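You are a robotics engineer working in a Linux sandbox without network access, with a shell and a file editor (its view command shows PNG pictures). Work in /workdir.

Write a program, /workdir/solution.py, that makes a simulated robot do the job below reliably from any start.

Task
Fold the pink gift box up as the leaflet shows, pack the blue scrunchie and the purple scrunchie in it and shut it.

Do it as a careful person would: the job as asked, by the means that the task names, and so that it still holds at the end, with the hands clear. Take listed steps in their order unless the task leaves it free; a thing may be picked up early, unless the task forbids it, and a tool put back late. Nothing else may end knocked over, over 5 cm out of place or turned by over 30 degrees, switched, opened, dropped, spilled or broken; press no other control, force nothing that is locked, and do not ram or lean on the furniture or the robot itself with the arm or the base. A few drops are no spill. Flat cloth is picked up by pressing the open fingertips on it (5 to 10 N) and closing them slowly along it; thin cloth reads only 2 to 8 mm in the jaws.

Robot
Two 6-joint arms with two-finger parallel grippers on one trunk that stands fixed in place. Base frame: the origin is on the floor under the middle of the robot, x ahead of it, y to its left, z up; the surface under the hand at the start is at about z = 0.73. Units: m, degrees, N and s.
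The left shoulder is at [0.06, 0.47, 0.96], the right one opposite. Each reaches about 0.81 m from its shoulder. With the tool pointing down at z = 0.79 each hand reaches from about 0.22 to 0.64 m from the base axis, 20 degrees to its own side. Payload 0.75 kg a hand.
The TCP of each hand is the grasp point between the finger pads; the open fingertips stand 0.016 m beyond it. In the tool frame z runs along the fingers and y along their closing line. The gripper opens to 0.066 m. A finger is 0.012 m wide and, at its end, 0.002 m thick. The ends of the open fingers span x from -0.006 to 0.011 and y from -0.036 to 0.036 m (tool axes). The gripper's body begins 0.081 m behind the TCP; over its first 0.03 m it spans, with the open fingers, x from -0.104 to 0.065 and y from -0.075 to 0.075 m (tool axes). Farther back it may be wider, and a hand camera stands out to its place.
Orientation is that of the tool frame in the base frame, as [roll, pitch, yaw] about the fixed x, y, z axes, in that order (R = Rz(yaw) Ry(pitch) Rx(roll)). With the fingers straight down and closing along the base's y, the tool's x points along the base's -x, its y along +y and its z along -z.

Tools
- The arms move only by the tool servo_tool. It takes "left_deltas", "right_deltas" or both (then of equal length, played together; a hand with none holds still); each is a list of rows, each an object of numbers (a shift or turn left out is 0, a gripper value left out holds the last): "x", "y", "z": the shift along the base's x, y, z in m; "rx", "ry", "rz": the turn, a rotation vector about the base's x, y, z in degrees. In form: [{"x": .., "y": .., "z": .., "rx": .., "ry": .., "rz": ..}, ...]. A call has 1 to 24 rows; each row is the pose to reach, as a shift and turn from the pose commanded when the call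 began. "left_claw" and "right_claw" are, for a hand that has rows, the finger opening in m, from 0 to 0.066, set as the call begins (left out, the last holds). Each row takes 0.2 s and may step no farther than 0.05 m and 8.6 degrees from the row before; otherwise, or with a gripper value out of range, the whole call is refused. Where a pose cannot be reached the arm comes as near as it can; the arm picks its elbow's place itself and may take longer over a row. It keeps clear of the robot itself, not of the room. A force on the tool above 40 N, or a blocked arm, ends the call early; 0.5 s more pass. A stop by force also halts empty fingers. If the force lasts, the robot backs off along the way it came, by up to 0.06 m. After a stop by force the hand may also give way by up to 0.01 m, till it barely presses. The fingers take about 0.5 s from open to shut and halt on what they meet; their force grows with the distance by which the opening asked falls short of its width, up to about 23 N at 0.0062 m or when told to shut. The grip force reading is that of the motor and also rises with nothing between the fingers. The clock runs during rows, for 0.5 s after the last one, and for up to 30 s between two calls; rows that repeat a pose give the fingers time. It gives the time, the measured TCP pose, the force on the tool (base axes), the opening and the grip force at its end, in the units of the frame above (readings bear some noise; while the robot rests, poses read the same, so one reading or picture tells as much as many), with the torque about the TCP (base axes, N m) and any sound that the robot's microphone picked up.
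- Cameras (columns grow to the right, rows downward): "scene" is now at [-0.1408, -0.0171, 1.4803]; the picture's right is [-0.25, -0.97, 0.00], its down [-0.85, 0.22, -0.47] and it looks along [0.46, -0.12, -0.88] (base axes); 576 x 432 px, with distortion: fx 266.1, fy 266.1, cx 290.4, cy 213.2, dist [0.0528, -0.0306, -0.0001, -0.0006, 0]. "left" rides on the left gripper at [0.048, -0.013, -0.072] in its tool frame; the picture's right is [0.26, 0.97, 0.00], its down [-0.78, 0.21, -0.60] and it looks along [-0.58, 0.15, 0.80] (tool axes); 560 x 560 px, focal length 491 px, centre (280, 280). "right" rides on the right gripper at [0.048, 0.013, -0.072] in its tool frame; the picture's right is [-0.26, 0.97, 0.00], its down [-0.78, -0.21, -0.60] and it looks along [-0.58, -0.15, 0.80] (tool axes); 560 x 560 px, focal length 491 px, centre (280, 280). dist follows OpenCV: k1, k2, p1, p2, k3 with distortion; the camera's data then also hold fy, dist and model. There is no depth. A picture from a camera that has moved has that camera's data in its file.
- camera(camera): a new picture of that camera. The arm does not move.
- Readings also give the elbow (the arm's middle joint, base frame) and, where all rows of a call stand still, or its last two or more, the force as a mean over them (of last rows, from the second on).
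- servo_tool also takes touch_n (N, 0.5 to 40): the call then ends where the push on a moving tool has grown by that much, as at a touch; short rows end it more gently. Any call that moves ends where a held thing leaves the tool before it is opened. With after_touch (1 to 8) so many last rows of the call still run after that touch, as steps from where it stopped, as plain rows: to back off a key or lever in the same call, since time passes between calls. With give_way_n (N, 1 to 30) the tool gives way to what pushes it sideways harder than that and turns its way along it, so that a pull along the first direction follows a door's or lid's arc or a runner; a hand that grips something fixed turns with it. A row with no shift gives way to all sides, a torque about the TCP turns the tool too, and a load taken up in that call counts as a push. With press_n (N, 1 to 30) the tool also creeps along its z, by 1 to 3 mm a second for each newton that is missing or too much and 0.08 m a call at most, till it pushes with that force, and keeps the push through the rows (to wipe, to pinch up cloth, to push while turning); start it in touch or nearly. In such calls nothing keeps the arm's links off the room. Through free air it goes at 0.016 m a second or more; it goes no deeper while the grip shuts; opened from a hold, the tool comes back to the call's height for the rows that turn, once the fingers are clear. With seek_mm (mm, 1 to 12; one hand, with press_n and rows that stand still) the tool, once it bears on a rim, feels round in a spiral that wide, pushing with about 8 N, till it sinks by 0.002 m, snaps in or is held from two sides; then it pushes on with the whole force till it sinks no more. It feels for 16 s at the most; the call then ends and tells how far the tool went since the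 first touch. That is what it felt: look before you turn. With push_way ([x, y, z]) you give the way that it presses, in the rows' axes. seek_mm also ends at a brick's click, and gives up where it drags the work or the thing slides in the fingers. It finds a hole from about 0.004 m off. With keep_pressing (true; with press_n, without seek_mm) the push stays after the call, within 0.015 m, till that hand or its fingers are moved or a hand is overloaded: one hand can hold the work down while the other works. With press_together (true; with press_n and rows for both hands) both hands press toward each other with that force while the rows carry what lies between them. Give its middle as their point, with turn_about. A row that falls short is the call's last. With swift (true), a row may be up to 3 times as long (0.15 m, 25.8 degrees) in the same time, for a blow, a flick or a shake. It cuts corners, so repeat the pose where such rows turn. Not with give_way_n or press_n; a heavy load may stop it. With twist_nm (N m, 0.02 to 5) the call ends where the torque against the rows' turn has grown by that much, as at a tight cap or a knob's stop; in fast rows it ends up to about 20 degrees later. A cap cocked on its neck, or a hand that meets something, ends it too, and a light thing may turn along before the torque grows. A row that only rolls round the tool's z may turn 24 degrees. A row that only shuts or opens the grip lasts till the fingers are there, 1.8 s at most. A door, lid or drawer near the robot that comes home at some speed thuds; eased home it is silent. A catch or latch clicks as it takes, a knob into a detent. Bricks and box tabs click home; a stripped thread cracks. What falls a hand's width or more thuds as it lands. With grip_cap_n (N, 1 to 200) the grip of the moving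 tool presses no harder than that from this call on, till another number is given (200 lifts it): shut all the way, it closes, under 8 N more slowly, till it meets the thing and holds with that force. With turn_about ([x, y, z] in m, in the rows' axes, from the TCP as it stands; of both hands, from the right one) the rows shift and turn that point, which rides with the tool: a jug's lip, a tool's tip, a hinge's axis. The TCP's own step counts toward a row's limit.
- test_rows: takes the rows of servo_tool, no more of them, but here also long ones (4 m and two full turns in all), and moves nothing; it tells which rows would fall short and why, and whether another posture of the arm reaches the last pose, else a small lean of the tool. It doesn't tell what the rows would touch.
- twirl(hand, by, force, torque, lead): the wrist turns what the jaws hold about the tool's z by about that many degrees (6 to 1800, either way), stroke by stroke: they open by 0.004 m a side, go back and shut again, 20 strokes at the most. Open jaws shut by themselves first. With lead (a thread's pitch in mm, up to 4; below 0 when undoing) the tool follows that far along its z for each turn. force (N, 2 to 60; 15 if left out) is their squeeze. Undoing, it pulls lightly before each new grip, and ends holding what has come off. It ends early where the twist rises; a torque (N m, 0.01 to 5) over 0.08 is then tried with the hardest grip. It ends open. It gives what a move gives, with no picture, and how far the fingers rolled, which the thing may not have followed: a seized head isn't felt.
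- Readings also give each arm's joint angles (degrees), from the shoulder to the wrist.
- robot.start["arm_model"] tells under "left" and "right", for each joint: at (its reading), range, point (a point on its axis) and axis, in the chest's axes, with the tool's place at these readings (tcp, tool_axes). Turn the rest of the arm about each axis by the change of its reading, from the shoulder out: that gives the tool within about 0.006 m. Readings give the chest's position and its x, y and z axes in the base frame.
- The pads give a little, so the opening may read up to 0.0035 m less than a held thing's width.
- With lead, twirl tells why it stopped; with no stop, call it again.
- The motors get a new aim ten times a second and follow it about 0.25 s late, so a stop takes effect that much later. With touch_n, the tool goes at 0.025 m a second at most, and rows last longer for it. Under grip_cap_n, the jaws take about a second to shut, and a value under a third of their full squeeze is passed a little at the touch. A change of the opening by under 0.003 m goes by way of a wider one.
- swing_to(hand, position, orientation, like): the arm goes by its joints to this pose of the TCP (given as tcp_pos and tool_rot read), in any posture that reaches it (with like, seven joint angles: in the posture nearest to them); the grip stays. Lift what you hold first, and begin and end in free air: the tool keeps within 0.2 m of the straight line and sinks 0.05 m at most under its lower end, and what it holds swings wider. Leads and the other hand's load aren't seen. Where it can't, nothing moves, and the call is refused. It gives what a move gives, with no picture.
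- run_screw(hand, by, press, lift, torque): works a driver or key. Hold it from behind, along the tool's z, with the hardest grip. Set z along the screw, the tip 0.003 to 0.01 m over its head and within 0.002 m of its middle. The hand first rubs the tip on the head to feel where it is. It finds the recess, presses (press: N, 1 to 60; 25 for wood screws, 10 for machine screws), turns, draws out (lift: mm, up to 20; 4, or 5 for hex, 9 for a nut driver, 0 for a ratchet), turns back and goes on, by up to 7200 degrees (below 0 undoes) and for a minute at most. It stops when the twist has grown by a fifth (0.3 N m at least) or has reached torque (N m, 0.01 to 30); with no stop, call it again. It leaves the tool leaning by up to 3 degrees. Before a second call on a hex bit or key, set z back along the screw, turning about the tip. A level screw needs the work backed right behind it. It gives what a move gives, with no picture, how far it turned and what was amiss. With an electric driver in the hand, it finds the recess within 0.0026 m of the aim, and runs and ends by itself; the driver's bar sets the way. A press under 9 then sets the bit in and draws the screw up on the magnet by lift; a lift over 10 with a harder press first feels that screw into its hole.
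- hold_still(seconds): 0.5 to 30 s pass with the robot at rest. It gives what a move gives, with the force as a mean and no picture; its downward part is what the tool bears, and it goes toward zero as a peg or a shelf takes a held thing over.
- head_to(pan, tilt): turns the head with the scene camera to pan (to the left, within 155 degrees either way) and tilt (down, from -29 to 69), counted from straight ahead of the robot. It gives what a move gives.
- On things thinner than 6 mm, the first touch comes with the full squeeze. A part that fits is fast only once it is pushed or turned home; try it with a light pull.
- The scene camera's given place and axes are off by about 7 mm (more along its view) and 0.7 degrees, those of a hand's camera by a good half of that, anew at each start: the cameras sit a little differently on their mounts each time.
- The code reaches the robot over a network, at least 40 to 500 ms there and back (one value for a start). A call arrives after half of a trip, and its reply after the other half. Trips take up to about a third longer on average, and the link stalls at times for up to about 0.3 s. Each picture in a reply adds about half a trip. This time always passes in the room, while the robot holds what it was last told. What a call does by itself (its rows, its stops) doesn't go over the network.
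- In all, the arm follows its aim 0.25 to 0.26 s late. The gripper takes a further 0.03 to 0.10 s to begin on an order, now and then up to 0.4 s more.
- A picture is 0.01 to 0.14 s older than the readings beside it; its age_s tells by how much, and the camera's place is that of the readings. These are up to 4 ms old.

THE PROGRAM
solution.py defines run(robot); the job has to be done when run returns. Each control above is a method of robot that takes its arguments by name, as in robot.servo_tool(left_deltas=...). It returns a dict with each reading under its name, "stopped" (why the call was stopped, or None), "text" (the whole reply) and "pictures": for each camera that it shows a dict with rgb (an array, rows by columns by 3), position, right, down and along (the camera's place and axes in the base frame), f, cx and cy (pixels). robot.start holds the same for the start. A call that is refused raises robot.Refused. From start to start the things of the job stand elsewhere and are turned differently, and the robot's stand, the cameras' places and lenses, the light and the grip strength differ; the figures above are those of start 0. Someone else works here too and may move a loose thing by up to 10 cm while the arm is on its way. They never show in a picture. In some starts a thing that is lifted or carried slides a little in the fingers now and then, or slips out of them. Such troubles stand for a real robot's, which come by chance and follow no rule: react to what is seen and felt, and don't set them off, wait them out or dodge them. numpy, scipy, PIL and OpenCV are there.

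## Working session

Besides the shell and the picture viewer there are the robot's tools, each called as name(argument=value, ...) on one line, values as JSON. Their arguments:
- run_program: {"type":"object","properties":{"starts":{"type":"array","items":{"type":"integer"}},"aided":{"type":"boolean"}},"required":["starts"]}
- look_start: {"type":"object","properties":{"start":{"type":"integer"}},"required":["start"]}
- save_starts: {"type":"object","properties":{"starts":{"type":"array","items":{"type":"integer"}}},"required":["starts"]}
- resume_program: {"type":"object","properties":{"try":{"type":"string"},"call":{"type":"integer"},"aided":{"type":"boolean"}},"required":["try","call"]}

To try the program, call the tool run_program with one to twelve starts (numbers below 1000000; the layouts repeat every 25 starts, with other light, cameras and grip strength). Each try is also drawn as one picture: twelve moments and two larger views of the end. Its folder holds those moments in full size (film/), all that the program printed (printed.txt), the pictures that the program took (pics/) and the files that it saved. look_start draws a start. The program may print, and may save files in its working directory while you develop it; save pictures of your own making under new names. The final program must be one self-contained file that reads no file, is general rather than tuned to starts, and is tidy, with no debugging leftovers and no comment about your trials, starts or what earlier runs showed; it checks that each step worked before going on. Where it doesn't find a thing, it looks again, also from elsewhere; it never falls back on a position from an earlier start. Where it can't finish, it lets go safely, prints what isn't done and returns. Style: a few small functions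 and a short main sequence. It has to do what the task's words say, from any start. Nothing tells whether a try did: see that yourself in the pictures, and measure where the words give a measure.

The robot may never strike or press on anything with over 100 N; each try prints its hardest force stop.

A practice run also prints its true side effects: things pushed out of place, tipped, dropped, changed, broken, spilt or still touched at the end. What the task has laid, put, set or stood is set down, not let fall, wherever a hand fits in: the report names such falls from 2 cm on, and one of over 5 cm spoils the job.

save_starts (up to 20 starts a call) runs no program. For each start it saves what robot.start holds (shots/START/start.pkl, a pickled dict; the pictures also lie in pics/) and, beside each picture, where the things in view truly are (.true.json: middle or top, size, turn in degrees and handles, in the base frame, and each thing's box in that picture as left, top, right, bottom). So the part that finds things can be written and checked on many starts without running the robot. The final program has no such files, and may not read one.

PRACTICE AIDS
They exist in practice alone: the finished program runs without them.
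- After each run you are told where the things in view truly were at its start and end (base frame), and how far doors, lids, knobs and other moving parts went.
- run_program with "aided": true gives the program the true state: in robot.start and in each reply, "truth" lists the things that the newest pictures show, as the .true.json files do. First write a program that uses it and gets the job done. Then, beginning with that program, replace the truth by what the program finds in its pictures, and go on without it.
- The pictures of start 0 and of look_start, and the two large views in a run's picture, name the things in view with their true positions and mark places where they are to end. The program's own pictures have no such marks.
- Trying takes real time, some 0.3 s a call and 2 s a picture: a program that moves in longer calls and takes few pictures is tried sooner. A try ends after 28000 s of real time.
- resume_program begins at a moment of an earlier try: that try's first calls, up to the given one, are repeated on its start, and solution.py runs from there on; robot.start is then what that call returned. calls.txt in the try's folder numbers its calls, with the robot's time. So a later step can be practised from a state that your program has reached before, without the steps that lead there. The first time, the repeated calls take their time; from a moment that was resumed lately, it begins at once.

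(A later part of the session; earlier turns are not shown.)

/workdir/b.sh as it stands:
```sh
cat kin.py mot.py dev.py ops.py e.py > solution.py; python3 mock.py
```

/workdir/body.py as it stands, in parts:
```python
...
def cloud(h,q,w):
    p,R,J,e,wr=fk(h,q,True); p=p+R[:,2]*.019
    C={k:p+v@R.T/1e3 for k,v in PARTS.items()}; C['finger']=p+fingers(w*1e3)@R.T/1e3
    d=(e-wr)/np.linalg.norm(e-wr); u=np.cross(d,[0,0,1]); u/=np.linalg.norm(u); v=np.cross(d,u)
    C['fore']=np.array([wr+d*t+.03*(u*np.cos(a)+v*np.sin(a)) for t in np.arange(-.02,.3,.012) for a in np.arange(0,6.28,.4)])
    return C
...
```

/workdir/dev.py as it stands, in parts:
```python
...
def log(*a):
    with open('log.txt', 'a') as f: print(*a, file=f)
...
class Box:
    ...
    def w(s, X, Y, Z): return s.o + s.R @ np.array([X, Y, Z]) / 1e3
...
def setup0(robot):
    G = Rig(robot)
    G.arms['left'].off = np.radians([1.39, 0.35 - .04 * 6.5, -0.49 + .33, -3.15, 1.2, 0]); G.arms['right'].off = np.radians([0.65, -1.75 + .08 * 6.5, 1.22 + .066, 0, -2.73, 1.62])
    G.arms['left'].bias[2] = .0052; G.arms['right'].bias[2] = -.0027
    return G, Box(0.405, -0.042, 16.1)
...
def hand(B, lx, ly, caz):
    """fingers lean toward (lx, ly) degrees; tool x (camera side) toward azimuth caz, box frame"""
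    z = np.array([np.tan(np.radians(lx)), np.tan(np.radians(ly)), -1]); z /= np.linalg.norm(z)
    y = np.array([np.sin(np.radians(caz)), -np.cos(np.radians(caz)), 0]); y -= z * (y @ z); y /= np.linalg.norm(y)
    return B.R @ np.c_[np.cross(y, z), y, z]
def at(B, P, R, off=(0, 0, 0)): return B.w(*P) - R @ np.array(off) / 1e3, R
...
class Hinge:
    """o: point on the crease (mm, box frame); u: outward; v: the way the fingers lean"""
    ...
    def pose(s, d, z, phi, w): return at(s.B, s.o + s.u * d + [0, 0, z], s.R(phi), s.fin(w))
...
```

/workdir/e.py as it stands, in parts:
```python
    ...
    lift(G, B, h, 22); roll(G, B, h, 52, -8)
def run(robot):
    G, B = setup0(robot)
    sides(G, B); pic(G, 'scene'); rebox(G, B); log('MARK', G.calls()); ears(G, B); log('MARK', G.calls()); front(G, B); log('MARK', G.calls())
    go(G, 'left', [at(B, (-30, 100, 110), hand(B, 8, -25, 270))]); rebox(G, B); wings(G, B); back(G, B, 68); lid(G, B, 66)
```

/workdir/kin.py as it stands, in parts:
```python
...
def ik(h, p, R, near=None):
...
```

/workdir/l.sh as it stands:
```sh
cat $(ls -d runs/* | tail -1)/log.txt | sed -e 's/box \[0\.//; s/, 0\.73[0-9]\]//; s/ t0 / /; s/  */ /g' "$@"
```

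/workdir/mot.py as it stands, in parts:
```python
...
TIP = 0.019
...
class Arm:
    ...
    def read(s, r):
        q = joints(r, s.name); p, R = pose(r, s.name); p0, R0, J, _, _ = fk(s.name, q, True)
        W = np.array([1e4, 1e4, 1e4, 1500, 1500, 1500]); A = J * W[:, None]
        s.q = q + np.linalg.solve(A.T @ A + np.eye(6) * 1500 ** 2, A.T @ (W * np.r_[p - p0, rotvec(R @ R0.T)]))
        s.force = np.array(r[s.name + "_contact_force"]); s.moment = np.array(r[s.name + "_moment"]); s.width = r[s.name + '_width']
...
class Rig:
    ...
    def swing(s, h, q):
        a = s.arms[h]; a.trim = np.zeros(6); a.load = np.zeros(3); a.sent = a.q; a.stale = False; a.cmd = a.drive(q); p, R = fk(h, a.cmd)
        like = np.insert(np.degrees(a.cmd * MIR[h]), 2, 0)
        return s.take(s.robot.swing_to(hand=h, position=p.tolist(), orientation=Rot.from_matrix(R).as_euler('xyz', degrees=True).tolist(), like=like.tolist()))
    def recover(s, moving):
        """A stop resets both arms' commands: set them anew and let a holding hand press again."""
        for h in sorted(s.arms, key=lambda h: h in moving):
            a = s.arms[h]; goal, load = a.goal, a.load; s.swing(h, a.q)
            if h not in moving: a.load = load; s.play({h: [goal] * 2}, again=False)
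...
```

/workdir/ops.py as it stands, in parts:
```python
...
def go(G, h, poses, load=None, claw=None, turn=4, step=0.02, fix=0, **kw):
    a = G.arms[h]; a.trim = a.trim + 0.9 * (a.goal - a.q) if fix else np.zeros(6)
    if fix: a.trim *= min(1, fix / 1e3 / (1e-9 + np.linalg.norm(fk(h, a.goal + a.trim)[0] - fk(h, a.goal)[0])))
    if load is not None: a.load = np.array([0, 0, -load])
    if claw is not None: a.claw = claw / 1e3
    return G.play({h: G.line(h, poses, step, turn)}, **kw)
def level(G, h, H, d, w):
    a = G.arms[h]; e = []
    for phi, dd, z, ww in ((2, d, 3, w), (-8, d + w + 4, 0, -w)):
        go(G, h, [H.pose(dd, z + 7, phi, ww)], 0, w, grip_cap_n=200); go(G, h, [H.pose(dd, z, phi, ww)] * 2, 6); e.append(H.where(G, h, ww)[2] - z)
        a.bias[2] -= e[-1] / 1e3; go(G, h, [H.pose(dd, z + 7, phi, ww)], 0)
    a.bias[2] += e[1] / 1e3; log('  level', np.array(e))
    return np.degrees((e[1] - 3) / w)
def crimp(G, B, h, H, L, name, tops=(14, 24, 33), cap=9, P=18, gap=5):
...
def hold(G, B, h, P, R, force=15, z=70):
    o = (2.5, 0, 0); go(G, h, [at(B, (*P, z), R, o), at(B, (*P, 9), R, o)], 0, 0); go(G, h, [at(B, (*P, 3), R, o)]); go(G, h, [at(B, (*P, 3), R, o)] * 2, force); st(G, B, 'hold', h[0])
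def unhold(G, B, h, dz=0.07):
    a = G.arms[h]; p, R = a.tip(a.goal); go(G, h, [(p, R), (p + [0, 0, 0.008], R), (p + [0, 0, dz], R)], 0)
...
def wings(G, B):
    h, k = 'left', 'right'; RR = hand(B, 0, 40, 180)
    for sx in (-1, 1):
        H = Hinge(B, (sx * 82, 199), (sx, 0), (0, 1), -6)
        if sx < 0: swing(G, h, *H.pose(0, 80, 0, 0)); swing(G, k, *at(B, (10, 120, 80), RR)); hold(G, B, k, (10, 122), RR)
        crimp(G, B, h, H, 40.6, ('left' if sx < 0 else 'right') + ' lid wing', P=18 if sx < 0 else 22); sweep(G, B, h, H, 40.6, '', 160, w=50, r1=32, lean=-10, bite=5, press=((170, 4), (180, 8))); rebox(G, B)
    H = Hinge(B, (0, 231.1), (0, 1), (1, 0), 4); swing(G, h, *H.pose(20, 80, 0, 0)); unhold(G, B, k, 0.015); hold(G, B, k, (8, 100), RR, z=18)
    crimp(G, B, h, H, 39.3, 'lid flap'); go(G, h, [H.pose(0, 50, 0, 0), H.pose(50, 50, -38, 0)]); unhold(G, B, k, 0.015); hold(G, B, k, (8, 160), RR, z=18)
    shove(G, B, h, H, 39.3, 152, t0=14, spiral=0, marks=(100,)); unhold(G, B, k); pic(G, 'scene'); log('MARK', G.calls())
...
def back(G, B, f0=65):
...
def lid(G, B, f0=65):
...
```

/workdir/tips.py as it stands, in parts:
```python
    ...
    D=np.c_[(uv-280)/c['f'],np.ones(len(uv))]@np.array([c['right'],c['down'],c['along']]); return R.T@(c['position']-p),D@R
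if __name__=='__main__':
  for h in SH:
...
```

```bash
cd /workdir; sh l.sh | grep -v -E '^ (level|shut|ease|crimp)' | sed -e 's/lag//g' | cut -c1-170
```

```text
5 hold l [-0. -0.4 0.1] F[ 1. -2. 13.] 405, -0.043 16.0 
21 crimped 405, -0.042 16.0 Ls=15
23 sweep r [-2.9 1.5 -0.4] F[1. 0. 5.] 406, -0.042 16.0 Ls=128
24 press 142 at 141 r41 r [-1.2 0.4 -2.2] F[-9. -2. 10.] 406, -0.042 16.0 Ls=138 Lfe=-6 Lbe=-6
25 press 151 at 147 r42 r [-1.9 0.4 0.3] F[-18. -4. 15.] 406, -0.042 17.0 Ls=145 Lfe=-22 Lbe=-22
26 press 160 at 155 r42 r [-2.1 0.7 1.7] F[-16. -4. 22.] 406, -0.042 17.0 Ls=154 Lfe=-50 Lbe=-50
27 press 162 at 161 r43 r [-0.2 0.5 -0.8] F[-16. -5. 22.] 406, -0.042 17.0 Ls=161 Lfe=-77 Lbe=-78
28 rest 406, -0.041 17.0 Ls=86 Lfe=-38 Lbe=-38
34 carried r [-0.9 0.7 -1. ] F[-5. -8. 4.] 377, -0.039 0.0 Ls=90 Lfe=-37 Lbe=-38
37 377, -0.038 0.0 Ls=86 Lfe=-37 Lbe=-38
42 hold l [-0.5 -1.1 -0. ] F[ 5. -7. 10.] 377, -0.039 0.0 Ls=86 Lbe=-38
58 crimped 372, -0.039 -3.0 Ls=86 Rs=15 Lbe=-38
60 sweep r [3.5 1. 3.7] F[-11. -9. 5.] 371, -0.039 -3.0 Ls=86 Rs=122 Lfe=-37 Lbe=-38
61 press 142 at 143 r44 r [-1.8 1. -0.8] F[15. 7. 10.] 371, -0.039 -3.0 Ls=86 Rs=140 Lfe=-37 Rfe=-9 Lbe=-38 Rbe=-9
62 press 151 at 149 r44 r [-0.6 0.9 0.6] F[ 9. -0. 17.] 371, -0.039 -3.0 Ls=86 Rs=147 Lfe=-37 Rfe=-26 Lbe=-38 Rbe=-26
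63 press 160 at 155 r44 r [0.2 1.3 2.4] F[ 6. 2. 20.] 371, -0.039 -3.0 Ls=86 Rs=154 Lfe=-37 Rfe=-53 Lbe=-38 Rbe=-53
64 press 162 at 161 r44 r [-1.1 1.1 -0.7] F[12. 7. 22.] 371, -0.039 -3.0 Ls=86 Rs=161 Lfe=-37 Rfe=-78 Lbe=-38 Rbe=-78
65 rest 371, -0.039 -3.0 Ls=86 Rs=86 Rfe=-38 Lbe=-38 Rbe=-38
MARK 67
71 grab w2.0 l [-0.6 -2. 0.2] F[13. -9. 0.] 372, -0.042 -2.0 Ls=86 Rs=89 Rfe=-38 Lbe=-38 Rbe=-10
73 ear r [-0.9 1.4 -1.2] F[-9. -6. 4.] 373, -0.042 -2.0 t1 Ls=86 Rs=89 Lfe=-37 Rfe=168 Lbe=-38 Rbe=-10
74 ear l [ 0.9 -1.6 1.8] F[ 8. -6. -5.] r [ 2.8 -0.5 -0.9] F[-5. -1. -3.] 375, -0.044 -1.0 t1 Ls=86 Rs=88 Lfe=-37 Rfe=170 Lbe=-38 Rbe=-12
77 373, -0.042 -2.0 Ls=86 Rs=87 Lfe=-37 Rfe=92 Lbe=-38 Rbe=-22
80 grab w2.0 l [-0.4 0.1 -1. ] F[-6. 6. 4.] 372, -0.044 -2.0 Ls=91 Rs=87 Lfe=-37 Rfe=92 Lbe=-9 Rbe=-22
82 ear r [ 4.7 -0.2 1.2] F[10. 5. -7.] 372, -0.046 -3.0 Ls=90 Rs=87 Lfe=172 Rfe=92 Lbe=-10 Rbe=-22
83 ear l [-2.1 -1.7 -0.7] F[-6. 5. 5.] r [-0.6 -1.9 -0.7] F[ 7. 2. -1.] 368, -0.05 -5.0 Ls=90 Rs=87 Lfe=172 Rfe=92 Lbe=-11 Rbe=-22
86 372, -0.047 -3.0 Ls=87 Rs=87 Lfe=94 Rfe=92 Lbe=-21 Rbe=-22
90 grab w2.0 r [-0.2 0.2 1.4] F[11. 7. -0.] 37, -0.045 -3.0 t1 Ls=87 Rs=89 Lfe=94 Rfe=90 Rbe=-23
92 ear l [-4.6 -1.3 -2. ] F[-12. 9. 4.] 373, -0.044 -5.0 t1 Ls=87 Rs=89 Lfe=94 Rfe=90 Lbe=-21 Rbe=168
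93 ear l [ 0.5 -1.4 0.6] F[-4. -1. -2.] r [ 2.6 -0.9 4.3] F[ 8. 4. -5.] 375, -0.041 -7.0 t1 Ls=87 Rs=88 Lfe=94 Rfe=90 Lbe=-21 Rbe=171
96 372, -0.044 -4.0 Ls=87 Rs=87 Lfe=94 Rfe=90 Lbe=-21 Rbe=93
99 grab w2.0 r [ 1. 0.1 -0. ] F[-4. -5. 4.] 371, -0.045 -5.0 Ls=89 Rs=87 Lfe=94 Rfe=90 Lbe=-21 Rbe=93
101 ear l [3.7 0.6 1.4] F[10. -7. -6.] 373, -0.045 -5.0 Ls=90 Rs=87 Lfe=94 Rfe=90 Lbe=172 Rbe=93
102 ear l [ 0.2 -0.2 1.2] F[ 7. -3. 0.] r [0.1 1.5 0.2] F[-5. -4. 3.] 37, -0.041 -4.0 Ls=90 Rs=87 Lfe=94 Rfe=90 Lbe=172 Rbe=93
105 371, -0.043 -4.0 Ls=87 Rs=87 Rfe=90 Lbe=94 Rbe=93
MARK 105
110 hold l [0.6 0.1 0. ] F[ 5. -4. 12.] 372, -0.044 -4.0 Ls=87 Rs=87 Rfe=90 Lbe=94 Rbe=93
126 crimped 373, -0.042 -4.0 Ls=87 Rs=87 Rfe=90 Lbe=94 Rbe=93 T=2 I=9
132 hold l [-1.1 -0.6 -1.2] F[ 8. -10. 9.] 372, -0.042 -4.0 Ls=87 Rs=87 Rfe=90 Lbe=94 Rbe=93 T=2 I=9
134 shove 100 r [ 3.3 -4.1 -0.2] F[ -6. -10. 4.] 371, -0.039 -3.0 Ls=87 Rs=87 Rfe=90 Lbe=94 Rbe=93 T=16 I=62
135 shove 150 r [ 2.3 -0.3 2.4] F[-6. -7. 10.] 371, -0.039 -3.0 Ls=87 Rs=87 Rfe=90 Lbe=94 Rbe=93 T=13 I=127
136 shove 168 r [2.3 0.9 5. ] F[ -8. -10. 14.] 371, -0.039 -3.0 Ls=87 Rs=87 Rfe=90 Lbe=94 Rbe=93 T=10 I=148
137 rest 371, -0.039 -3.0 Ls=87 Rs=87 Rfe=90 Lbe=94 Rbe=93 T=5 I=76
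142 hold l [ 0.8 -1.5 -0.3] F[ 7. -10. 9.] 367, -0.038 -2.0 Ls=88 Rs=87 Rfe=90 Lbe=95 Rbe=93 T=5 I=76
MARK 143
145 pinched 2.2 r [-3. 2.7 -1.1] F[-10. -7. 2.] 366, -0.038 -2.0 Ls=88 Rs=87 Lfe=94 Rfe=90 Lbe=95 Rbe=93 T=5 I=83
146 lifted r [-2.8 -0.3 -4.2] F[-11. -15. -1.] 366, -0.037 -2.0 Ls=88 Rs=87 Lfe=94 Rfe=90 Lbe=95 Rbe=93 F=39 T=5 I=72
148 rest 366, -0.037 -2.0 Ls=88 Rs=87 Lfe=94 Rfe=90 Lbe=95 Rbe=93 F=15 T=5 I=74
150 raise 50 r [-0.2 -3.8 -4.4] F[-2. -4. -6.] 366, -0.037 -2.0 Ls=87 Rs=87 Lfe=94 Rfe=90 Lbe=95 Rbe=93 F=35 T=5 I=74
151 raise 70 r [ 0.3 0.4 -0.3] F[-6. -7. -0.] 366, -0.037 -2.0 Ls=87 Rs=87 Lfe=94 Rfe=90 Lbe=95 Rbe=93 F=58 T=5 I=74
152 raise 90 r [1.7 0.9 2.9] F[ -9. -10. 4.] 366, -0.036 -2.0 Ls=87 Rs=87 Lfe=94 Rfe=90 Lbe=95 Rbe=93 F=78 T=5 I=74
153 raise 90 r [1.6 0.9 0.1] F[ 3. -3. 4.] 366, -0.036 -2.0 Ls=87 Rs=87 Lfe=94 Rfe=90 Lbe=95 Rbe=93 F=77 T=5 I=74
155 down 58 w58.2 g1 False r [ 0.2 0.2 -0.4] F[4. 0. 2.] 366, -0.036 -2.0 Ls=87 Rs=87 Lfe=94 Rfe=90 Lbe=95 Rbe=93 F=75 T=5 I=74
156 down 52 w52.3 g0 False r [-1. 0.3 1.2] F[-6. -8. 2.] 366, -0.036 -2.0 Ls=87 Rs=87 Lfe=94 Rfe=90 Lbe=95 Rbe=93 F=75 T=6 I=86
157 down 48 w48.4 g0 False r [-0.2 0.7 2. ] F[-9. -8. 3.] 366, -0.036 -2.0 Ls=87 Rs=87 Lfe=94 Rfe=90 Lbe=95 Rbe=93 F=72 T=8 I=104
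158 down 40 w40.7 g0 False r [-0. 2.9 3.6] F[-8. -8. 5.] 366, -0.036 -2.0 Ls=91 Rs=88 Lfe=95 Rfe=89 Lbe=96 Rbe=93 F=80 T=9 I=114
160 down 31 w31.2 g2 False r [0.3 1.6 1. ] F[-7. -7. 5.] 366, -0.036 -2.0 Ls=91 Rs=90 Lfe=90 Rfe=90 Lbe=96 Rbe=93 F=90 T=11 I=137
161 down 23 w24.2 g2 False r [-0.2 4.9 4.9] F[-8. -4. 8.] 365, -0.037 -2.0 Ls=91 Rs=90 Lfe=90 Rfe=90 Lbe=96 Rbe=93 F=91 T=15 I=138
162 down 16 w17.9 g9 False r [-0.4 8.2 7.9] F[-8. -3. 9.] 365, -0.037 -3.0 Ls=91 Rs=90 Lfe=90 Rfe=90 Lbe=96 Rbe=93 F=91 T=24 I=135
163 down 0 w13.0 g17 False r [-0.2 8.9 7.6] F[-2. 2. 8.] 365, -0.037 -3.0 Ls=91 Rs=90 Lfe=90 Rfe=90 Lbe=96 Rbe=93 F=91 T=40 I=130
165 push w8.2 False r [0.1 6.4 6.5] F[-2. 0. 18.] 365, -0.037 -3.0 Ls=91 Rs=90 Lfe=90 Rfe=90 Lbe=96 Rbe=93 F=91 T=57 I=122
MARK 165
171 ridge False l [-0.8 1.4 1. ] F[-1. 5. 12.] r [2.7 2.4 4. ] F[ 3. 2. -6.] 369, -0.035 -3.0 t2 Ls=91 Rs=91 Lfe=90 Rfe=90 Lbe=94 F=90 T=60 I=120
172 ease w8.8 g6 False l [-0.9 1.6 0.8] F[-2. 6. 12.] r [2.3 1.5 3.6] F[-7. -8. -2.] 369, -0.035 -3.0 t2 Ls=91 Rs=91 Lfe=90 Rfe=90 Lbe=94 F=90 T=60 I=119
173 ridge w8.8 False l [-0.7 0.2 2.6] F[ 6. -9. 21.] r [2.4 1.4 3.3] F[ 3. 2. -3.] 369, -0.035 -3.0 t2 Ls=91 Rs=91 Lfe=90 Rfe=90 Lbe=94 F=90 T=61 I=119
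174 ridge w8.9 False l [-1.1 1.8 1.5] F[-1. 3. 22.] r [2.3 1.8 3.1] F[ 2. 2. -2.] 369, -0.035 -3.0 t1 Ls=91 Rs=91 Lfe=90 Rfe=90 Lbe=94 F=90 T=66 I=113
175 ridge w9.1 False l [-1. 2.2 0.7] F[ 5. -7. 26.] r [2.1 1.8 2.9] F[ 1. 1. -4.] 369, -0.035 -4.0 t1 Ls=91 Rs=91 Lfe=90 Rfe=90 Lbe=94 F=90 T=75 I=105
177 let go True 368, -0.035 -4.0 Ls=91 Rs=91 Lfe=90 Rfe=90 Lbe=94 F=91 T=83 I=97
178 367, -0.035 -4.0 Ls=91 Rs=91 Lfe=90 Rfe=90 Lbe=94 F=90 T=83 I=96
182 367, -0.035 -4.0 Ls=91 Rs=91 Lbe=94 F=90 T=83 I=96
MARK 182
188 hold r [-1.7 1.5 2.7] F[ 0. 2. 12.] 368, -0.036 -4.0 Ls=91 Rs=92 Lbe=94 F=90 T=83 I=96
216 crimped 369, -0.038 -4.0 Ls=91 Rs=92 Lbe=94 F=90 T=83 I=96 Lw=5
218 sweep l [ 0.1 -0. 0.1] F[-5. 5. 4.] 368, -0.038 -5.0 Ls=91 Rs=92 Lbe=94 F=90 T=83 I=96 Lw=6
219 press 170 at 171 r30 l [-1.1 2.2 -2.6] F[-6. 5. 4.] 368, -0.038 -5.0 Ls=91 Rs=92 Lbe=94 F=90 T=83 I=96 Lw=6
220 press 180 at 177 r31 l [-1.5 1.7 0.1] F[-9. 12. 12.] 368, -0.038 -5.0 Ls=91 Rs=92 Lbe=94 F=90 T=83 I=96 Lw=6
221 rest 368, -0.038 -5.0 Ls=91 Rs=92 Lbe=94 F=90 T=83 I=96 Lw=6
STOP None ['left hand out of reach, approached as far as the arm can: row 3 (row 3: joint 6 at its end (1 is at the shoulder); short by 0.003 m and 2.0 degrees)']
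STOP None ['left hand out of reach, approached as far as the arm can: row 1 (row 1: joint 6 at its end (1 is at the shoulder); short by 0.012 m and 2.0 degrees)']
STOP None ['left hand out of reach, approached as far as the arm can: row 1 (row 1: joint 6 at its end (1 is at the shoulder); short by 0.005 m and 2.0 degrees)']
253 crimped 37, -0.036 -1.0 Ls=91 Rs=92 Lbe=94 F=90 T=83 I=96 Lw=6 Rw=18
255 sweep l [ 0.1 -0.7 -0.3] F[ 4. -2. 3.] 37, -0.036 -1.0 Ls=91 Rs=92 Lbe=94 F=90 T=83 I=96 Lw=6 Rw=19
256 press 170 at 173 r34 l [-2.3 -0.2 -2.7] F[ 2. -1. 3.] 37, -0.036 -1.0 Ls=91 Rs=92 Lbe=94 F=90 T=83 I=96 Lw=6 Rw=19
257 press 180 at 177 r33 l [-1. 0.8 0.5] F[-0. -0. 10.] 37, -0.036 -1.0 Ls=91 Rs=92 Lbe=94 F=90 T=83 I=96 Lw=6 Rw=19
258 rest 37, -0.036 -1.0 Ls=91 Rs=92 Lbe=94 F=90 T=83 I=96 Lw=6 Rw=19
263 hold r [1.3 1.2 2.6] F[ 5. 10. 12.] 373, -0.036 -1.0 Ls=91 Rs=92 Lbe=94 F=90 T=83 I=96 Lw=6 Rw=19
279 crimped 372, -0.038 -2.0 Ls=91 Rs=92 Lbe=94 F=90 T=83 I=96 flap=18 Lw=6 Rw=19
284 hold r [-0.5 2.4 3.1] F[ 3. 7. 12.] 373, -0.037 -2.0 Ls=91 Rs=91 Lbe=94 F=90 T=83 I=96 flap=18 Lw=6 Rw=19
286 shove 100 l [ 1.8 4.7 -0.4] F[-6. 9. 6.] 373, -0.037 -2.0 Ls=91 Rs=91 Lbe=94 F=90 T=83 I=96 flap=79 Lw=6 Rw=19
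287 shove 152 l [1.8 1.6 1.6] F[-7. 7. 8.] 373, -0.037 -2.0 Ls=91 Rs=91 Lbe=94 F=90 T=83 I=96 flap=143 Lw=6 Rw=19
288 rest 373, -0.037 -2.0 Ls=91 Rs=91 Lbe=94 F=90 T=83 I=96 flap=73 Lw=6 Rw=19
MARK 290
293 hold r [-0.3 0.7 1.3] F[ 7. 8. 14.] 373, -0.036 -2.0 Ls=91 Rs=91 Lbe=94 F=90 T=83 I=96 flap=73 Lw=6 Rw=19
295 pinched 2.0 l [-0.9 -1.5 0.3] F[-7. 4. 7.] r [-0.3 0.6 1.3] F[ 6. 7. 14.] 373, -0.036 -2.0 Ls=91 Rs=91 Lbe=94 F=90 T=83 I=96 flap=67 Lw=6 Rw=19
296 lifted l [-1.5 -0.6 -3. ] F[-14. 19. -2.] r [-0.2 0.3 1.2] F[ 5. 6. 15.] 373, -0.036 -2.0 Ls=91 Rs=91 Lbe=94 F=90 T=83 I=96 B=51 lid=10 flap=65 Lw=6 Rw=19
298 rest 373, -0.036 -2.0 Ls=91 Rs=91 Lbe=94 F=90 T=83 I=96 B=17 flap=66 Lw=6 Rw=19
300 up 60 l [ 1.5 2.4 -0.8] F[ 0. 2. -6.] r [ 2.3 -4.8 1. ] F[ 3. -2. 19.] 375, -0.041 -4.0 Ls=91 Rs=91 Lbe=94 F=90 T=82 I=97 B=51 lid=9 flap=67 Lw=6 Rw=19
301 up 93 l [ 0.1 1.7 -1. ] F[-6. 8. 1.] r [ 2.3 -4.8 1. ] F[ 2. -1. 18.] 375, -0.041 -4.0 Ls=91 Rs=91 Lbe=94 F=90 T=82 I=97 B=83 lid=9 flap=67 Lw=6 Rw=19
304 rest 375, -0.041 -4.0 Ls=91 Rs=91 Lbe=94 Rbe=93 F=90 T=82 I=97 B=33 flap=67 Lw=6 Rw=19
MARK 304
308 ridge r [ 1.9 -0.2 0.9] F[-1. -6. 13.] 375, -0.041 -4.0 Ls=91 Rs=91 Lbe=94 Rbe=93 F=90 T=82 I=97 B=33 flap=67 Lw=6 Rw=19
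310 up 60 l [ 1.7 0.4 -1.4] F[-1. 2. -5.] r [1.9 0.3 0.9] F[-1. -4. 11.] 375, -0.041 -4.0 Ls=91 Rs=91 Lbe=94 Rbe=93 F=90 T=82 I=97 B=59 lid=4 flap=67 Lw=6 Rw=19
311 up 90 l [ 0.5 0.8 -1.2] F[-7. 7. 2.] r [1.8 0.5 1. ] F[-0. -4. 12.] 375, -0.041 -4.0 Ls=91 Rs=91 Lbe=94 Rbe=93 F=90 T=82 I=97 B=84 lid=6 flap=67 Lw=6 Rw=19
312 over 30 l [2.5 0.4 4.3] F[-6. 8. 6.] r [1.8 0.6 1. ] F[-1. -4. 11.] 375, -0.041 -4.0 Ls=91 Rs=91 Lbe=94 Rbe=93 F=90 T=82 I=97 B=91 lid=22 flap=67 Lw=6 Rw=19
313 over 52 l [ 2. -2.1 3. ] F[-5. 7. 6.] r [1.8 0.7 1. ] F[-1. -3. 12.] 375, -0.041 -4.0 Ls=91 Rs=91 Lbe=94 Rbe=93 F=90 T=82 I=97 B=91 lid=46 flap=67 Lw=6 Rw=19
MARK 315
316 free l [ 1.8 -2.8 2.4] F[-4. 7. 7.] r [ 2.2 0.9 -0.9] F[ 6. 4. -6.] 375, -0.041 -4.0 Ls=91 Rs=91 Lbe=94 Rbe=93 F=90 T=82 I=97 B=91 lid=47 flap=67 Lw=6 Rw=19
318 near l [-0. -1.5 1. ] F[ 3. -2. 7.] r [-0.3 -1. -0.4] F[-6. -6. 3.] 375, -0.041 -4.0 Ls=91 Rs=91 Lbe=94 Rbe=93 F=90 T=82 I=97 B=91 lid=56 flap=67 Lw=6 Rw=19
320 tuck 30 85 l [-0.9 0.4 -1.2] F[ 4. -5. -3.] r [ 0.4 -0.9 -0.2] F[-5. -7. 4.] 375, -0.041 -4.0 Ls=91 Lbe=94 F=90 T=82 I=97 lid=56 flap=84 Lw=6 Rw=19
321 tuck 28 100 l [-1.4 -0.2 -0.7] F[2. 0. 5.] r [ 0.5 -0.9 -0.7] F[-6. -7. 5.] 375, -0.04 -4.0 Ls=91 Lbe=94 F=90 T=82 I=97 lid=59 flap=94 Lw=6 Rw=19
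322 tuck 26 112 l [-1.3 0.5 -0.8] F[-6. 7. 8.] r [ 0.7 -1. -2. ] F[-6. -8. 4.] 375, -0.04 -4.0 Ls=91 Lbe=94 F=90 T=82 I=97 lid=62 flap=101 Lw=6 Rw=19
323 tuck 20 112 l [-1.2 -0.3 -0.3] F[-6. 9. 7.] r [ 2.1 -1.5 -2.1] F[1. 1. 4.] 375, -0.04 -4.0 Ls=91 Lbe=94 F=90 T=82 I=97 lid=67 flap=102 Lw=6 Rw=19
324 tuck 14 108 l [-1.4 0.2 0.4] F[-4. 6. 8.] r [ 2.1 -1.3 -0.1] F[2. 2. 3.] 375, -0.04 -4.0 Ls=91 Lbe=94 F=90 T=82 I=97 lid=72 flap=99 Lw=6 Rw=14
MARK 325
326 off l [-1.2 -0.3 0.5] F[-3. 6. 7.] r [-1.1 0.6 -0.3] F[-8. -6. 0.] 375, -0.04 -4.0 Ls=91 Lbe=94 F=90 T=82 I=97 lid=72 flap=99 Lw=6 Rw=14
327 press False l [-2.4 0.4 -3.1] F[-3. 5. 5.] r [-0.6 0.7 1.9] F[0. 1. 5.] 375, -0.04 -4.0 Ls=91 Lbe=94 F=90 T=82 I=97 lid=79 flap=98 Lw=2 Rw=2
328 press False l [-1.5 -0.1 -3.4] F[-0. 1. 2.] r [0.7 1.4 3.9] F[ 1. -0. 8.] 376, -0.039 -4.0 Ls=90 Lbe=94 F=90 T=82 I=97 lid=83 flap=96 Lw=-7 Rw=-8
329 press False l [-1.6 -0.5 -3.4] F[0. 1. 4.] r [0.8 1.1 4.9] F[-0. 0. 9.] 376, -0.038 -4.0 Ls=90 Lbe=94 F=90 T=82 I=97 lid=87 flap=93 Lw=-15 Rw=-18
330 press False l [-1.8 -0.5 -3.8] F[-1. 1. 3.] r [ 0.3 -0.4 0.2] F[3. 4. 8.] 375, -0.04 -4.0 Ls=89 Lbe=94 F=90 T=82 I=97 lid=90 flap=91 Lw=-17 Rw=-19
331 375, -0.04 -4.0 Ls=89 Lbe=93 F=90 T=82 I=97 lid=90 flap=91 Lw=-17 Rw=-18
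335 end 375, -0.051 -4.0 Ls=89 Rs=89 Lbe=93 Rbe=93 F=90 T=82 I=97 B=54 lid=52 flap=73 Lw=-4 Rw=-3
```

```bash
cd /workdir; sh l.sh | sed -n '/^188 hold/,/^279/p' | grep -E '^ (level|shut|ease|crimp)|STOP' | cut -c1-100; sed -n '180,184p' runs/045_start0/calls.txt
```

```text
 level [-0.7 -2.1]
 shut 0.5/w53.3/g5/F23/[-6.3 2.3 3.7]
 ease 0.8/w43.3/g3/F24/[-3.8 2.4 2.7]
 crimp 14 1.6/w38.3/g0/F23/[-3.2 2.8 3.1]
 shut 1.5/w51.6/g6/F23/[-6.5 1.2 4.4]
 ease 2.8/w41.1/g0/F24/[-1.6 1.6 2.6]
 crimp 14 0.8/w38.1/g0/F27/[-2.3 1.3 2.9]
 shut 0.8/w55.0/g8/F22/[-8. 0.2 3. ]
 ease 3.3/w45.3/g6/F18/[-7.7 0.2 2.7]
 crimp 14 21.1/w44.5/g4/F23/[-7.1 0.7 2.9]
 level [-0.2 1.1]
 shut 0.5/w58.5/g9/F8/[-17.5 -0.3 3.3]
 ease 4.8/w58.3/g8/F14/[-17.3 -0.2 3. ]
 crimp 14 3.1/w44.0/g0/F16/[-16.2 -0.6 3.6]
 shut 3.3/w53.4/g8/F4/[-12.9 -0.3 3.3]
 ease 7.3/w53.2/g8/F10/[-12.6 -0.3 3.2]
 crimp 14 24.9/w52.1/g8/F9/[-13.9 0.6 3.6]
 crimp 24 37.8/w49.1/g8/F8/[-12.6 1.7 4.7]
STOP None ['left hand out of reach, approached as far as the arm can: row 3 (row 3: joint 6 at its e
 crimp 33 39.2/w38.6/g2/F-6/[-9.2 7.6 7.1]
STOP None ['left hand out of reach, approached as far as the arm can: row 1 (row 1: joint 6 at its e
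STOP None ['left hand out of reach, approached as far as the arm can: row 1 (row 1: joint 6 at its e
 level [0.6 0.9]
 shut 0.3/w52.3/g7/F13/[-14.8 -2.4 3. ]
 ease 4.3/w52.2/g9/F19/[-14.8 -2.3 2.7]
 crimp 14 21.7/w51.1/g9/F18/[-14.1 -2.5 3.2]
 crimp 24 34.4/w49.7/g8/F18/[-13.8 -2.5 3.7]
 crimp 33 45.9/w47.7/g7/F20/[-13.1 -2.4 4.2]
180 284.0 s camera
181 284.2 s camera
182 284.3 s camera
183 286.8 s servo_tool
184 287.9 s swing_to
```

```bash
cd /workdir; cat > t1.py <<'E'
exec(open('kin.py').read()); exec(open('mot.py').read()); exec(open('dev.py').read())
def Q(h,pose):
    p,R=pose; q=ik(h,p-R[:,2]*TIP,R); return None if q is None else np.degrees(q).round()
for yaw in (-8,0,8):
  for y in (-0.04,-0.08):
    for lean in (-6,4):
        B=Box(0.378,y,yaw); Hf=Hinge(B,(82,199),(1,0),(0,1),lean); Hn=Hinge(B,(-82,199),(-1,0),(0,1),lean)
        print(yaw,y,lean,'far0',Q('left',Hf.pose(-17,3,0,62)),'far33',Q('left',Hf.pose(-17,5,33,50))[3:],'near33',Q('left',Hn.pose(-17,5,33,50))[3:],'nearsw',Q('left',Hn.pose(-30,8,-10,-50))[3:])
E
python3 t1.py
```

```text
-8 -0.04 -6 far0 [ -35.   53.   66.   -6.   59. -114.] far33 [  54.   16. -172.] near33 [ -22.   77. -111.] nearsw [   2.   29. -128.]
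-8 -0.04 4 far0 [ -37.   55.   60.    4.   67. -121.] far33 [  53.   29. -173.] near33 [ -14.   83. -116.] nearsw [  15.   39. -142.]
-8 -0.08 -6 far0 [ -38.   58.   55.   -6.   64. -118.] far33 [  46.   20. -167.] near33 [ -23.   80. -116.] nearsw [   4.   33. -133.]
-8 -0.08 4 far0 [ -40.   62.   47.    4.   73. -123.] far33 [  48.   33. -169.] near33 [ -15.   87. -120.] nearsw [  14.   43. -144.]
0 -0.04 -6 far0 [ -35.   47.   78.   -6.   52. -121.] far33 [ 64.  20. 168.] near33 [ -27.   70. -116.] nearsw [   8.   27. -145.]
0 -0.04 4 far0 [ -38.   50.   72.    4.   61. -129.] far33 [ 56.  33. 175.] near33 [ -19.   77. -122.] nearsw [  16.   39. -155.]
0 -0.08 -6 far0 [ -39.   51.   69.   -6.   56. -126.] far33 [ 55.  25. 175.] near33 [ -28.   72. -121.] nearsw [   8.   32. -149.]
0 -0.08 4 far0 [ -41.   55.   62.    3.   66. -132.] far33 [ 50.  38. 179.] near33 [ -20.   80. -126.] nearsw [  15.   44. -156.]
8 -0.04 -6 far0 [ -36.   42.   88.   -6.   46. -130.] far33 [ 66.  26. 156.] near33 [ -33.   63. -121.] nearsw [  13.   28. -162.]
8 -0.04 4 far0 [ -38.   45.   82.    3.   56. -138.] far33 [ 55.  38. 165.] near33 [ -24.   71. -128.] nearsw [  17.   41. -166.]
8 -0.08 -6 far0 [ -40.   45.   81.   -5.   50. -135.] far33 [ 58.  30. 162.] near33 [ -33.   65. -126.] nearsw [  12.   32. -164.]
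8 -0.08 4 far0 [ -42.   49.   73.    3.   61. -141.] far33 [ 49.  43. 169.] near33 [ -25.   74. -132.] nearsw [  15.   46. -168.]
```

```bash
cd /workdir; python3 - <<'E'
s=open('ops.py').read()
s=s.replace("(sx * 82, 199), (sx, 0), (0, 1), -6)","(sx * 82, 199), (sx, 0), (0, -1), 3)").replace("hold(G, B, k, (10, 122), RR)","hold(G, B, k, (5, 121), RR)").replace("P=18 if sx < 0 else 22);","P=18 if sx < 0 else 22, tops=(14, 22, 28));")
s=s.replace("    a.bias[2] += e[1] / 1e3; log('  level', np.array(e))\n    return np.degrees((e[1] - 3) / w)","    a.bias[2] += e[1] / 1e3; log('  level', np.array(e))\n    return np.degrees((max(e[1], 0) - 3) / w)")
open('ops.py','w').write(s)
s=open('e.py').read()
i=s.index('def run')
s=s[:i]+'''def run(robot):
    G, B = setup0(robot); B = Box(0.367, -0.035, -4.1)
    for a in G.arms.values(): a.claw = 0; a.stale = True
    go(G, 'left', [at(B, (-30, 100, 110), hand(B, 8, -25, 270))]); wings(G, B); back(G, B, 70); lid(G, B, 67)
'''
open('e.py','w').write(s)
E
sh b.sh
```

```text
MOCK run:395>wings:318>crimp:228>level:223 {'c': '13 mm left rail plate'}
MOCK run:395>wings:318>crimp:228>level:224 {'c': '15 mm left rail plate'}
MOCK run:395>wings:318>crimp:231 {'c': '20 mm left rail plate'}
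MOCK run:395>wings:318>crimp:235 {'c': '18 mm R rail - L block'}
MOCK run:395>wings:318>crimp:238 {'c': '17 mm R rail - L block'}
MOCK run:395>wings:318>sweep:251 {'c': '13 mm left rail plate'}
MOCK run:395>wings:318>sweep:252 {'c': '9 mm R rail - L block'}
MOCK run:395>wings:318>sweep:254 {'c': '16 mm R rail - L block'}
MOCK run:395>wings:318>sweep:257 {'c': '5 mm R rail - L block'}
MOCK run:395>wings:318>crimp:232 {'c': '18 mm R block - L block'}
MOCK run:395>wings:318>crimp:233 {'c': '18 mm R block - L block'}
MOCK run:395>wings:318>crimp:239 {'c': '12 mm R rail - L block'}
mock ok 154 calls
```

```bash
cd /workdir; cat > opt.py <<'E'
exec(open('kin.py').read()); exec(open('mot.py').read()); exec(open('dev.py').read()); exec(open('body.py').read())
import itertools
def Q(h,pose):
    p,R=pose; return ik(h,p-R[:,2]*TIP,R)
def okq(h,q):
    if q is None: return False
    d=np.degrees(q); return 17<d[4]<120 and abs(d[5])<165 and abs(d[3])<165 and d[1]<64 and d[2]>40
def seg(a,b): return np.linspace(a,b,int(np.linalg.norm(np.subtract(a,b))/4)+2)
def tray(B):
    P=[seg((s*87,-64,49),(s*87,61,49)) for s in(-1,1)]+[seg((-88,y,52),(88,y,52)) for y in(-65,-56)]+[seg((s*87,61,49),(s*31,61,49)) for s in(-1,1)]
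    return np.array([B.w(*p) for p in np.vstack(P)])
def search(B,h,work,k,cands,extra=None,top=6):
    T=cKDTree(np.vstack([np.vstack(list(cloud(h,Q(h,p),w).values())) for p,w in work])); O=tray(B) if extra is None else np.vstack([tray(B),extra]); TB=cKDTree(O); out=[]
    for c in cands:
        q=Q(k,at(B,c[:3],hand(B,*c[3:]),(2.5,0,0)))
        if not okq(k,q): continue
        C=cloud(k,q,0); A=np.vstack(list(C.values())); body=np.vstack([v for n,v in C.items() if n!='finger'])
        db=TB.query(A,distance_upper_bound=.04)[0].min()*1e3; dt=(body[:,2].min()-.733)*1e3
        if db<7 or dt<15: continue
        out.append((min(T.query(A,distance_upper_bound=.06)[0].min()*1e3,60),round(db),round(dt),c,np.degrees(q).round()))
    for o in sorted(out,key=lambda o:-o[0])[:top]: print('%.0f'%o[0],*o[1:])
if __name__=='__main__':
    B=Box(0.378,-0.04,0)
    for lean in (3,9):
        H=Hinge(B,(82,199),(1,0),(0,-1),lean)
        work=[(H.pose(-17,3,0,62),.062),(H.pose(-17,5,15,52),.052),(H.pose(-17,5,30,50),.05),(H.pose(0,30,-4,-50),.05),(H.pose(-20,25,-10,-50),.05),(H.pose(-32,6,-10,-50),.05)]
        print(lean,[np.degrees(Q('left',p))[3:].round() for p,w in work])
        search(B,'left',work,'right',[(X,Y,3,lx,ly,caz) for X in(-65,-40,-15,5) for Y in(122,135) for lx in(0,15,30) for ly in(20,30,40) for caz in(150,180,210)])
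E
time python3 opt.py
```

```text
3 [array([-3., 55., 55.]), array([13., 36., 40.]), array([49., 25.,  2.]), array([-6., 58., 55.]), array([-10.,  63.,  57.]), array([-10.,  59.,  56.])]
52 10 25 (-65, 122, 3, 30, 30, 150) [ 71.  49.  86. -61.  18. 151.]
41 14 25 (-65, 135, 3, 30, 30, 150) [ 71.  50.  82. -56.  20. 146.]
36 22 37 (-65, 122, 3, 30, 20, 150) [ 73.  51.  77. -44.  32. 132.]
29 17 55 (-65, 122, 3, 15, 20, 150) [ 67.  51.  73. -10.  32. 104.]
25 24 37 (-65, 135, 3, 30, 20, 150) [ 73.  54.  72. -41.  34. 129.]
20 17 55 (-65, 135, 3, 15, 20, 150) [ 68.  53.  69. -10.  35. 104.]
9 [array([-10.,  50.,  62.]), array([ 5., 29., 49.]), array([53., 17.,  0.]), array([-12.,  53.,  61.]), array([-16.,  58.,  62.]), array([-16.,  54.,  62.])]
55 10 25 (-65, 122, 3, 30, 30, 150) [ 71.  49.  86. -61.  18. 151.]
52 14 25 (-65, 135, 3, 30, 30, 150) [ 71.  50.  82. -56.  20. 146.]
49 22 37 (-65, 122, 3, 30, 20, 150) [ 73.  51.  77. -44.  32. 132.]
37 24 37 (-65, 135, 3, 30, 20, 150) [ 73.  54.  72. -41.  34. 129.]
27 17 55 (-65, 135, 3, 15, 20, 150) [ 68.  53.  69. -10.  35. 104.]
27 17 55 (-65, 122, 3, 15, 20, 150) [ 67.  51.  73. -10.  32. 104.]
real	0m2.644s
user	0m2.822s
sys	0m0.024s
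```

```bash
cd /workdir; python3 - <<'E'
s=open('ops.py').read()
i=s.index('    for sx in (-1, 1):\n        H = Hinge(B, (sx * 82, 199)'); j=s.index("        crimp(G, B, h, H, 40.6")
s=s[:i]+'''    for sx, P, R in ((1, (-62, 123), hand(B, 30, 22, 150)), (-1, (10, 122), RR)):
        H = Hinge(B, (sx * 82, 198), (sx, 0), (0, -sx), 5.5 * sx)
        if sx < 0: unhold(G, B, k); go(G, k, [at(B, (0, 60, 90), R)])
        swing(G, h, *H.pose(0, 80, 0, 0)); swing(G, k, *at(B, (*P, 80), R)); hold(G, B, k, P, R)
'''+s[j:]
s=s.replace(", tops=(14, 22, 28));",", tops=(14, 24, 31));")
open('ops.py','w').write(s)
E
sh b.sh
```

```text
MOCK run:396>wings:319>crimp:228>level:223 {'c': '13 mm left rail plate'}
MOCK run:396>wings:319>crimp:228>level:224 {'c': '15 mm left rail plate'}
MOCK run:396>wings:319>crimp:231 {'c': '20 mm left rail plate'}
MOCK run:396>wings:319>sweep:251 {'c': '13 mm left rail plate'}
MOCK run:396>wings:319>sweep:257 {'c': '17 mm R rail - L cube'}
mock ok 161 calls
```

```bash
cd /workdir; sed -i 's/tops=(14, 24, 31)); sweep/tops=(14, 24, 31)); rebox(G, B); sweep/' ops.py; sh b.sh >/dev/null; cat > l.sh <<'E'
cat $(ls -d runs/* | tail -1)/log.txt | python3 -c "
import sys,re
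last={}
for l in sys.stdin:
    l=l.rstrip().replace('lag','')
    def f(m):
        k,v=m.group(1),int(m.group(2)); o=last.get(k,0)
        if abs(v-o)<2: return ''
        last[k]=v; return m.group(0)
    l=re.sub(r' (\w+)=(-?\d+)',f,l); l=re.sub(r'box \[0\.(\d+), (\S+), \S+\]',r'\1 \2',l).replace(' t0',''); print(re.sub(' +',' ',l)[:190])
"
E
```

```text
(no output)
```

resume_program(try="runs/045_start0", call=182, aided=true)

```text
start 0: the program crashed; ended at 285 s after 1 calls; force stops 0; side effects: none; picture: runs/046_start0/film.png
truly, at the start (base frame, m): pink gift box middle [0.405, -0.042, 0.731], turned 16.0 degrees; blue scrunchie middle [0.563, 0.213, 0.739], turned -127.0 degrees; pink gift box inside top [0.404, -0.041, 0.733], turned 16.0 degrees; purple scrunchie middle [0.506, -0.358, 0.739], turned -65.0 degrees; pink gift box lid middle [0.357, 0.123, 0.731], turned to -0.0 degrees (shut 90.0, open 0.0); pink gift box lid flap middle [0.336, 0.199, 0.731], turned to 0.0 degrees (shut 90.0, open 0.0); pink gift box left lid wing middle [0.26, 0.098, 0.731], turned to 0.0 degrees (shut 90.0, open 0.0); pink gift box back wall middle [0.38, 0.043, 0.731], turned to -0.0 degrees (shut 90.0, open 0.0); pink gift box inner wall middle [0.445, -0.181, 0.731], turned to -0.0 degrees (shut 90.0, open 0.0); pink gift box right lid wing middle [0.453, 0.154, 0.731], turned to 0.0 degrees (shut 90.0, open 0.0); pink gift box wall top middle [0.437, -0.154, 0.731], turned to -0.0 degrees (shut 90.0, open 0.0); pink gift box left back ear middle [0.274, 0.012, 0.731], turned to 0.0 degrees (shut 90.0, open 0.0); pink gift box left front ear middle [0.323, -0.159, 0.731], turned to -0.0 degrees (shut 90.0, open 0.0); pink gift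 box front wall middle [0.429, -0.128, 0.731], turned to -0.0 degrees (shut 90.0, open 0.0); pink gift box right back ear middle [0.487, 0.073, 0.731], turned to 0.0 degrees (shut 90.0, open 0.0); pink gift box left side middle [0.298, -0.073, 0.731], turned to -0.0 degrees (shut 90.0, open 0.0)
truly, at the end (base frame, m): pink gift box middle [0.367, -0.035, 0.732], turned -4.0 degrees; blue scrunchie middle [0.563, 0.213, 0.739], turned -127.0 degrees; pink gift box inside top [0.368, -0.034, 0.733], turned -4.0 degrees; purple scrunchie middle [0.506, -0.358, 0.739], turned -65.0 degrees; pink gift box wall top middle [0.364, -0.096, 0.781], turned to 83.0 degrees (shut 90.0, open 0.0); pink gift box inner wall middle [0.364, -0.092, 0.757], turned to 96.1 degrees (shut 90.0, open 0.0); pink gift box front wall middle [0.363, -0.1, 0.756], turned to 89.5 degrees (shut 90.0, open 0.0); pink gift box left side middle [0.282, -0.03, 0.756], turned to 90.9 degrees (shut 90.0, open 0.0); pink gift box right side middle [0.454, -0.041, 0.756], turned to 90.6 degrees (shut 90.0, open 0.0); pink gift box left back ear middle [0.313, 0.027, 0.756], turned to 93.8 degrees (shut 90.0, open 0.0); pink gift box right back ear middle [0.43, 0.02, 0.756], turned to 92.7 degrees (shut 90.0, open 0.0); pink gift box back wall middle [0.373, 0.053, 0.732], turned to -0.1 degrees (shut 90.0, open 0.0); pink gift box lid middle [0.378, 0.137, 0.732], turned to -0.0 degrees (shut 90.0, open 0.0); pink gift box left lid wing middle [0.279, 0.146, 0.732], turned to 0.5 degrees (shut 90.0, open 0.0); pink gift box right lid wing middle [0.479, 0.133, 0.732], turned to 0.0 degrees (shut 90.0, open 0.0); pink gift box lid flap middle [0.383, 0.215, 0.731], turned to 0.1 degrees (shut 90.0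, open 0.0)
truly, parts that move: pink gift box lid turns from 90 (shut) to 0 (open) degrees: -0 at the start, -0.2 to 0.3 on the way, -0 at the end; pink gift box lid flap turns from 90 (shut) to 0 (open) degrees: 0 at the start, 0 to 0.1 on the way, 0.1 at the end; pink gift box left lid wing turns from 90 (shut) to 0 (open) degrees: 0 at the start, 0 to 0.5 on the way, 0.5 at the end; pink gift box back wall turns from 90 (shut) to 0 (open) degrees: -0 at the start, -1.1 to 0.4 on the way, -0.1 at the end; pink gift box inner wall turns from 90 (shut) to 0 (open) degrees: -0 at the start, -0 to 148 on the way, 96.1 at the end; pink gift box right lid wing turns from 90 (shut) to 0 (open) degrees: 0 at the start, 0 to 0.1 on the way, 0 at the end; pink gift box wall top turns from 90 (shut) to 0 (open) degrees: -0 at the start, -0 to 83.2 on the way, 83 at the end; pink gift box left back ear turns from 90 (shut) to 0 (open) degrees: 0 at the start, -77.5 to 172 on the way, 93.8 at the end
Traceback (most recent call last):
  File "solution.py", line 396, in run
    go(G, 'left', [at(B, (-30, 100, 110), hand(B, 8, -25, 270))]); wings(G, B); back(G, B, 70); lid(G, B, 67)
    ~~^^^^^^^^^^^^^^^^^^^^^^^^^^^^^^^^^^^^^^^^^^^^^^^^^^^^^^^^^^^
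  File "solution.py", line 219, in go
    return G.play({h: G.line(h, poses, step, turn)}, **kw)
           ~~~~~~^^^^^^^^^^^^^^^^^^^^^^^^^^^^^^^^^^^^^^^^^
  File "solution.py", line 98, in play
    if s.arms[h].stale: s.swing(h, s.arms[h].q)
                        ~~~~~~~^^^^^^^^^^^^^^^^
  File "solution.py", line 90, in swing
    return s.take(s.robot.swing_to(hand=h, position=p.tolist(), orientation=Rot.from_matrix(R).as_euler('xyz', degrees=True).tolist(), like=like.tolist()))
                  ~~~~~~~~~~~~~~~~^^^^^^^^^^^^^^^^^^^^^^^^^^^^^^^^^^^^^^^^^^^^^^^^^^^^^^^^^^^^^^^^^^^^^^^^^^^^^^^^^^^^^^^^^^^^^^^^^^^^^^^^^^^^^^^^^^^^^^^^
Refused: it found no way there; nothing moved
```

```bash
cd /workdir; sh l.sh
```

```text
cat: runs/046_start0/log.txt: No such file or directory
```

```bash
cd /workdir; python3 - <<'E'
s=open('mot.py').read()
s=s.replace("""            if s.arms[h].stale: s.swing(h, s.arms[h].q)
""","""            if s.arms[h].stale: s.resync(h)
""").replace("goal, load = a.goal, a.load; s.swing(h, a.q)","goal, load = a.goal, a.load; s.resync(h)")
s=s.replace("    def recover(s, moving):","""    def resync(s, h):
        try: s.swing(h, s.arms[h].q)
        except s.robot.Refused: log('resync refused', h)
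    def recover(s, moving):""")
open('mot.py','w').write(s)
E
sh b.sh >/dev/null
```

```text
(no output)
```

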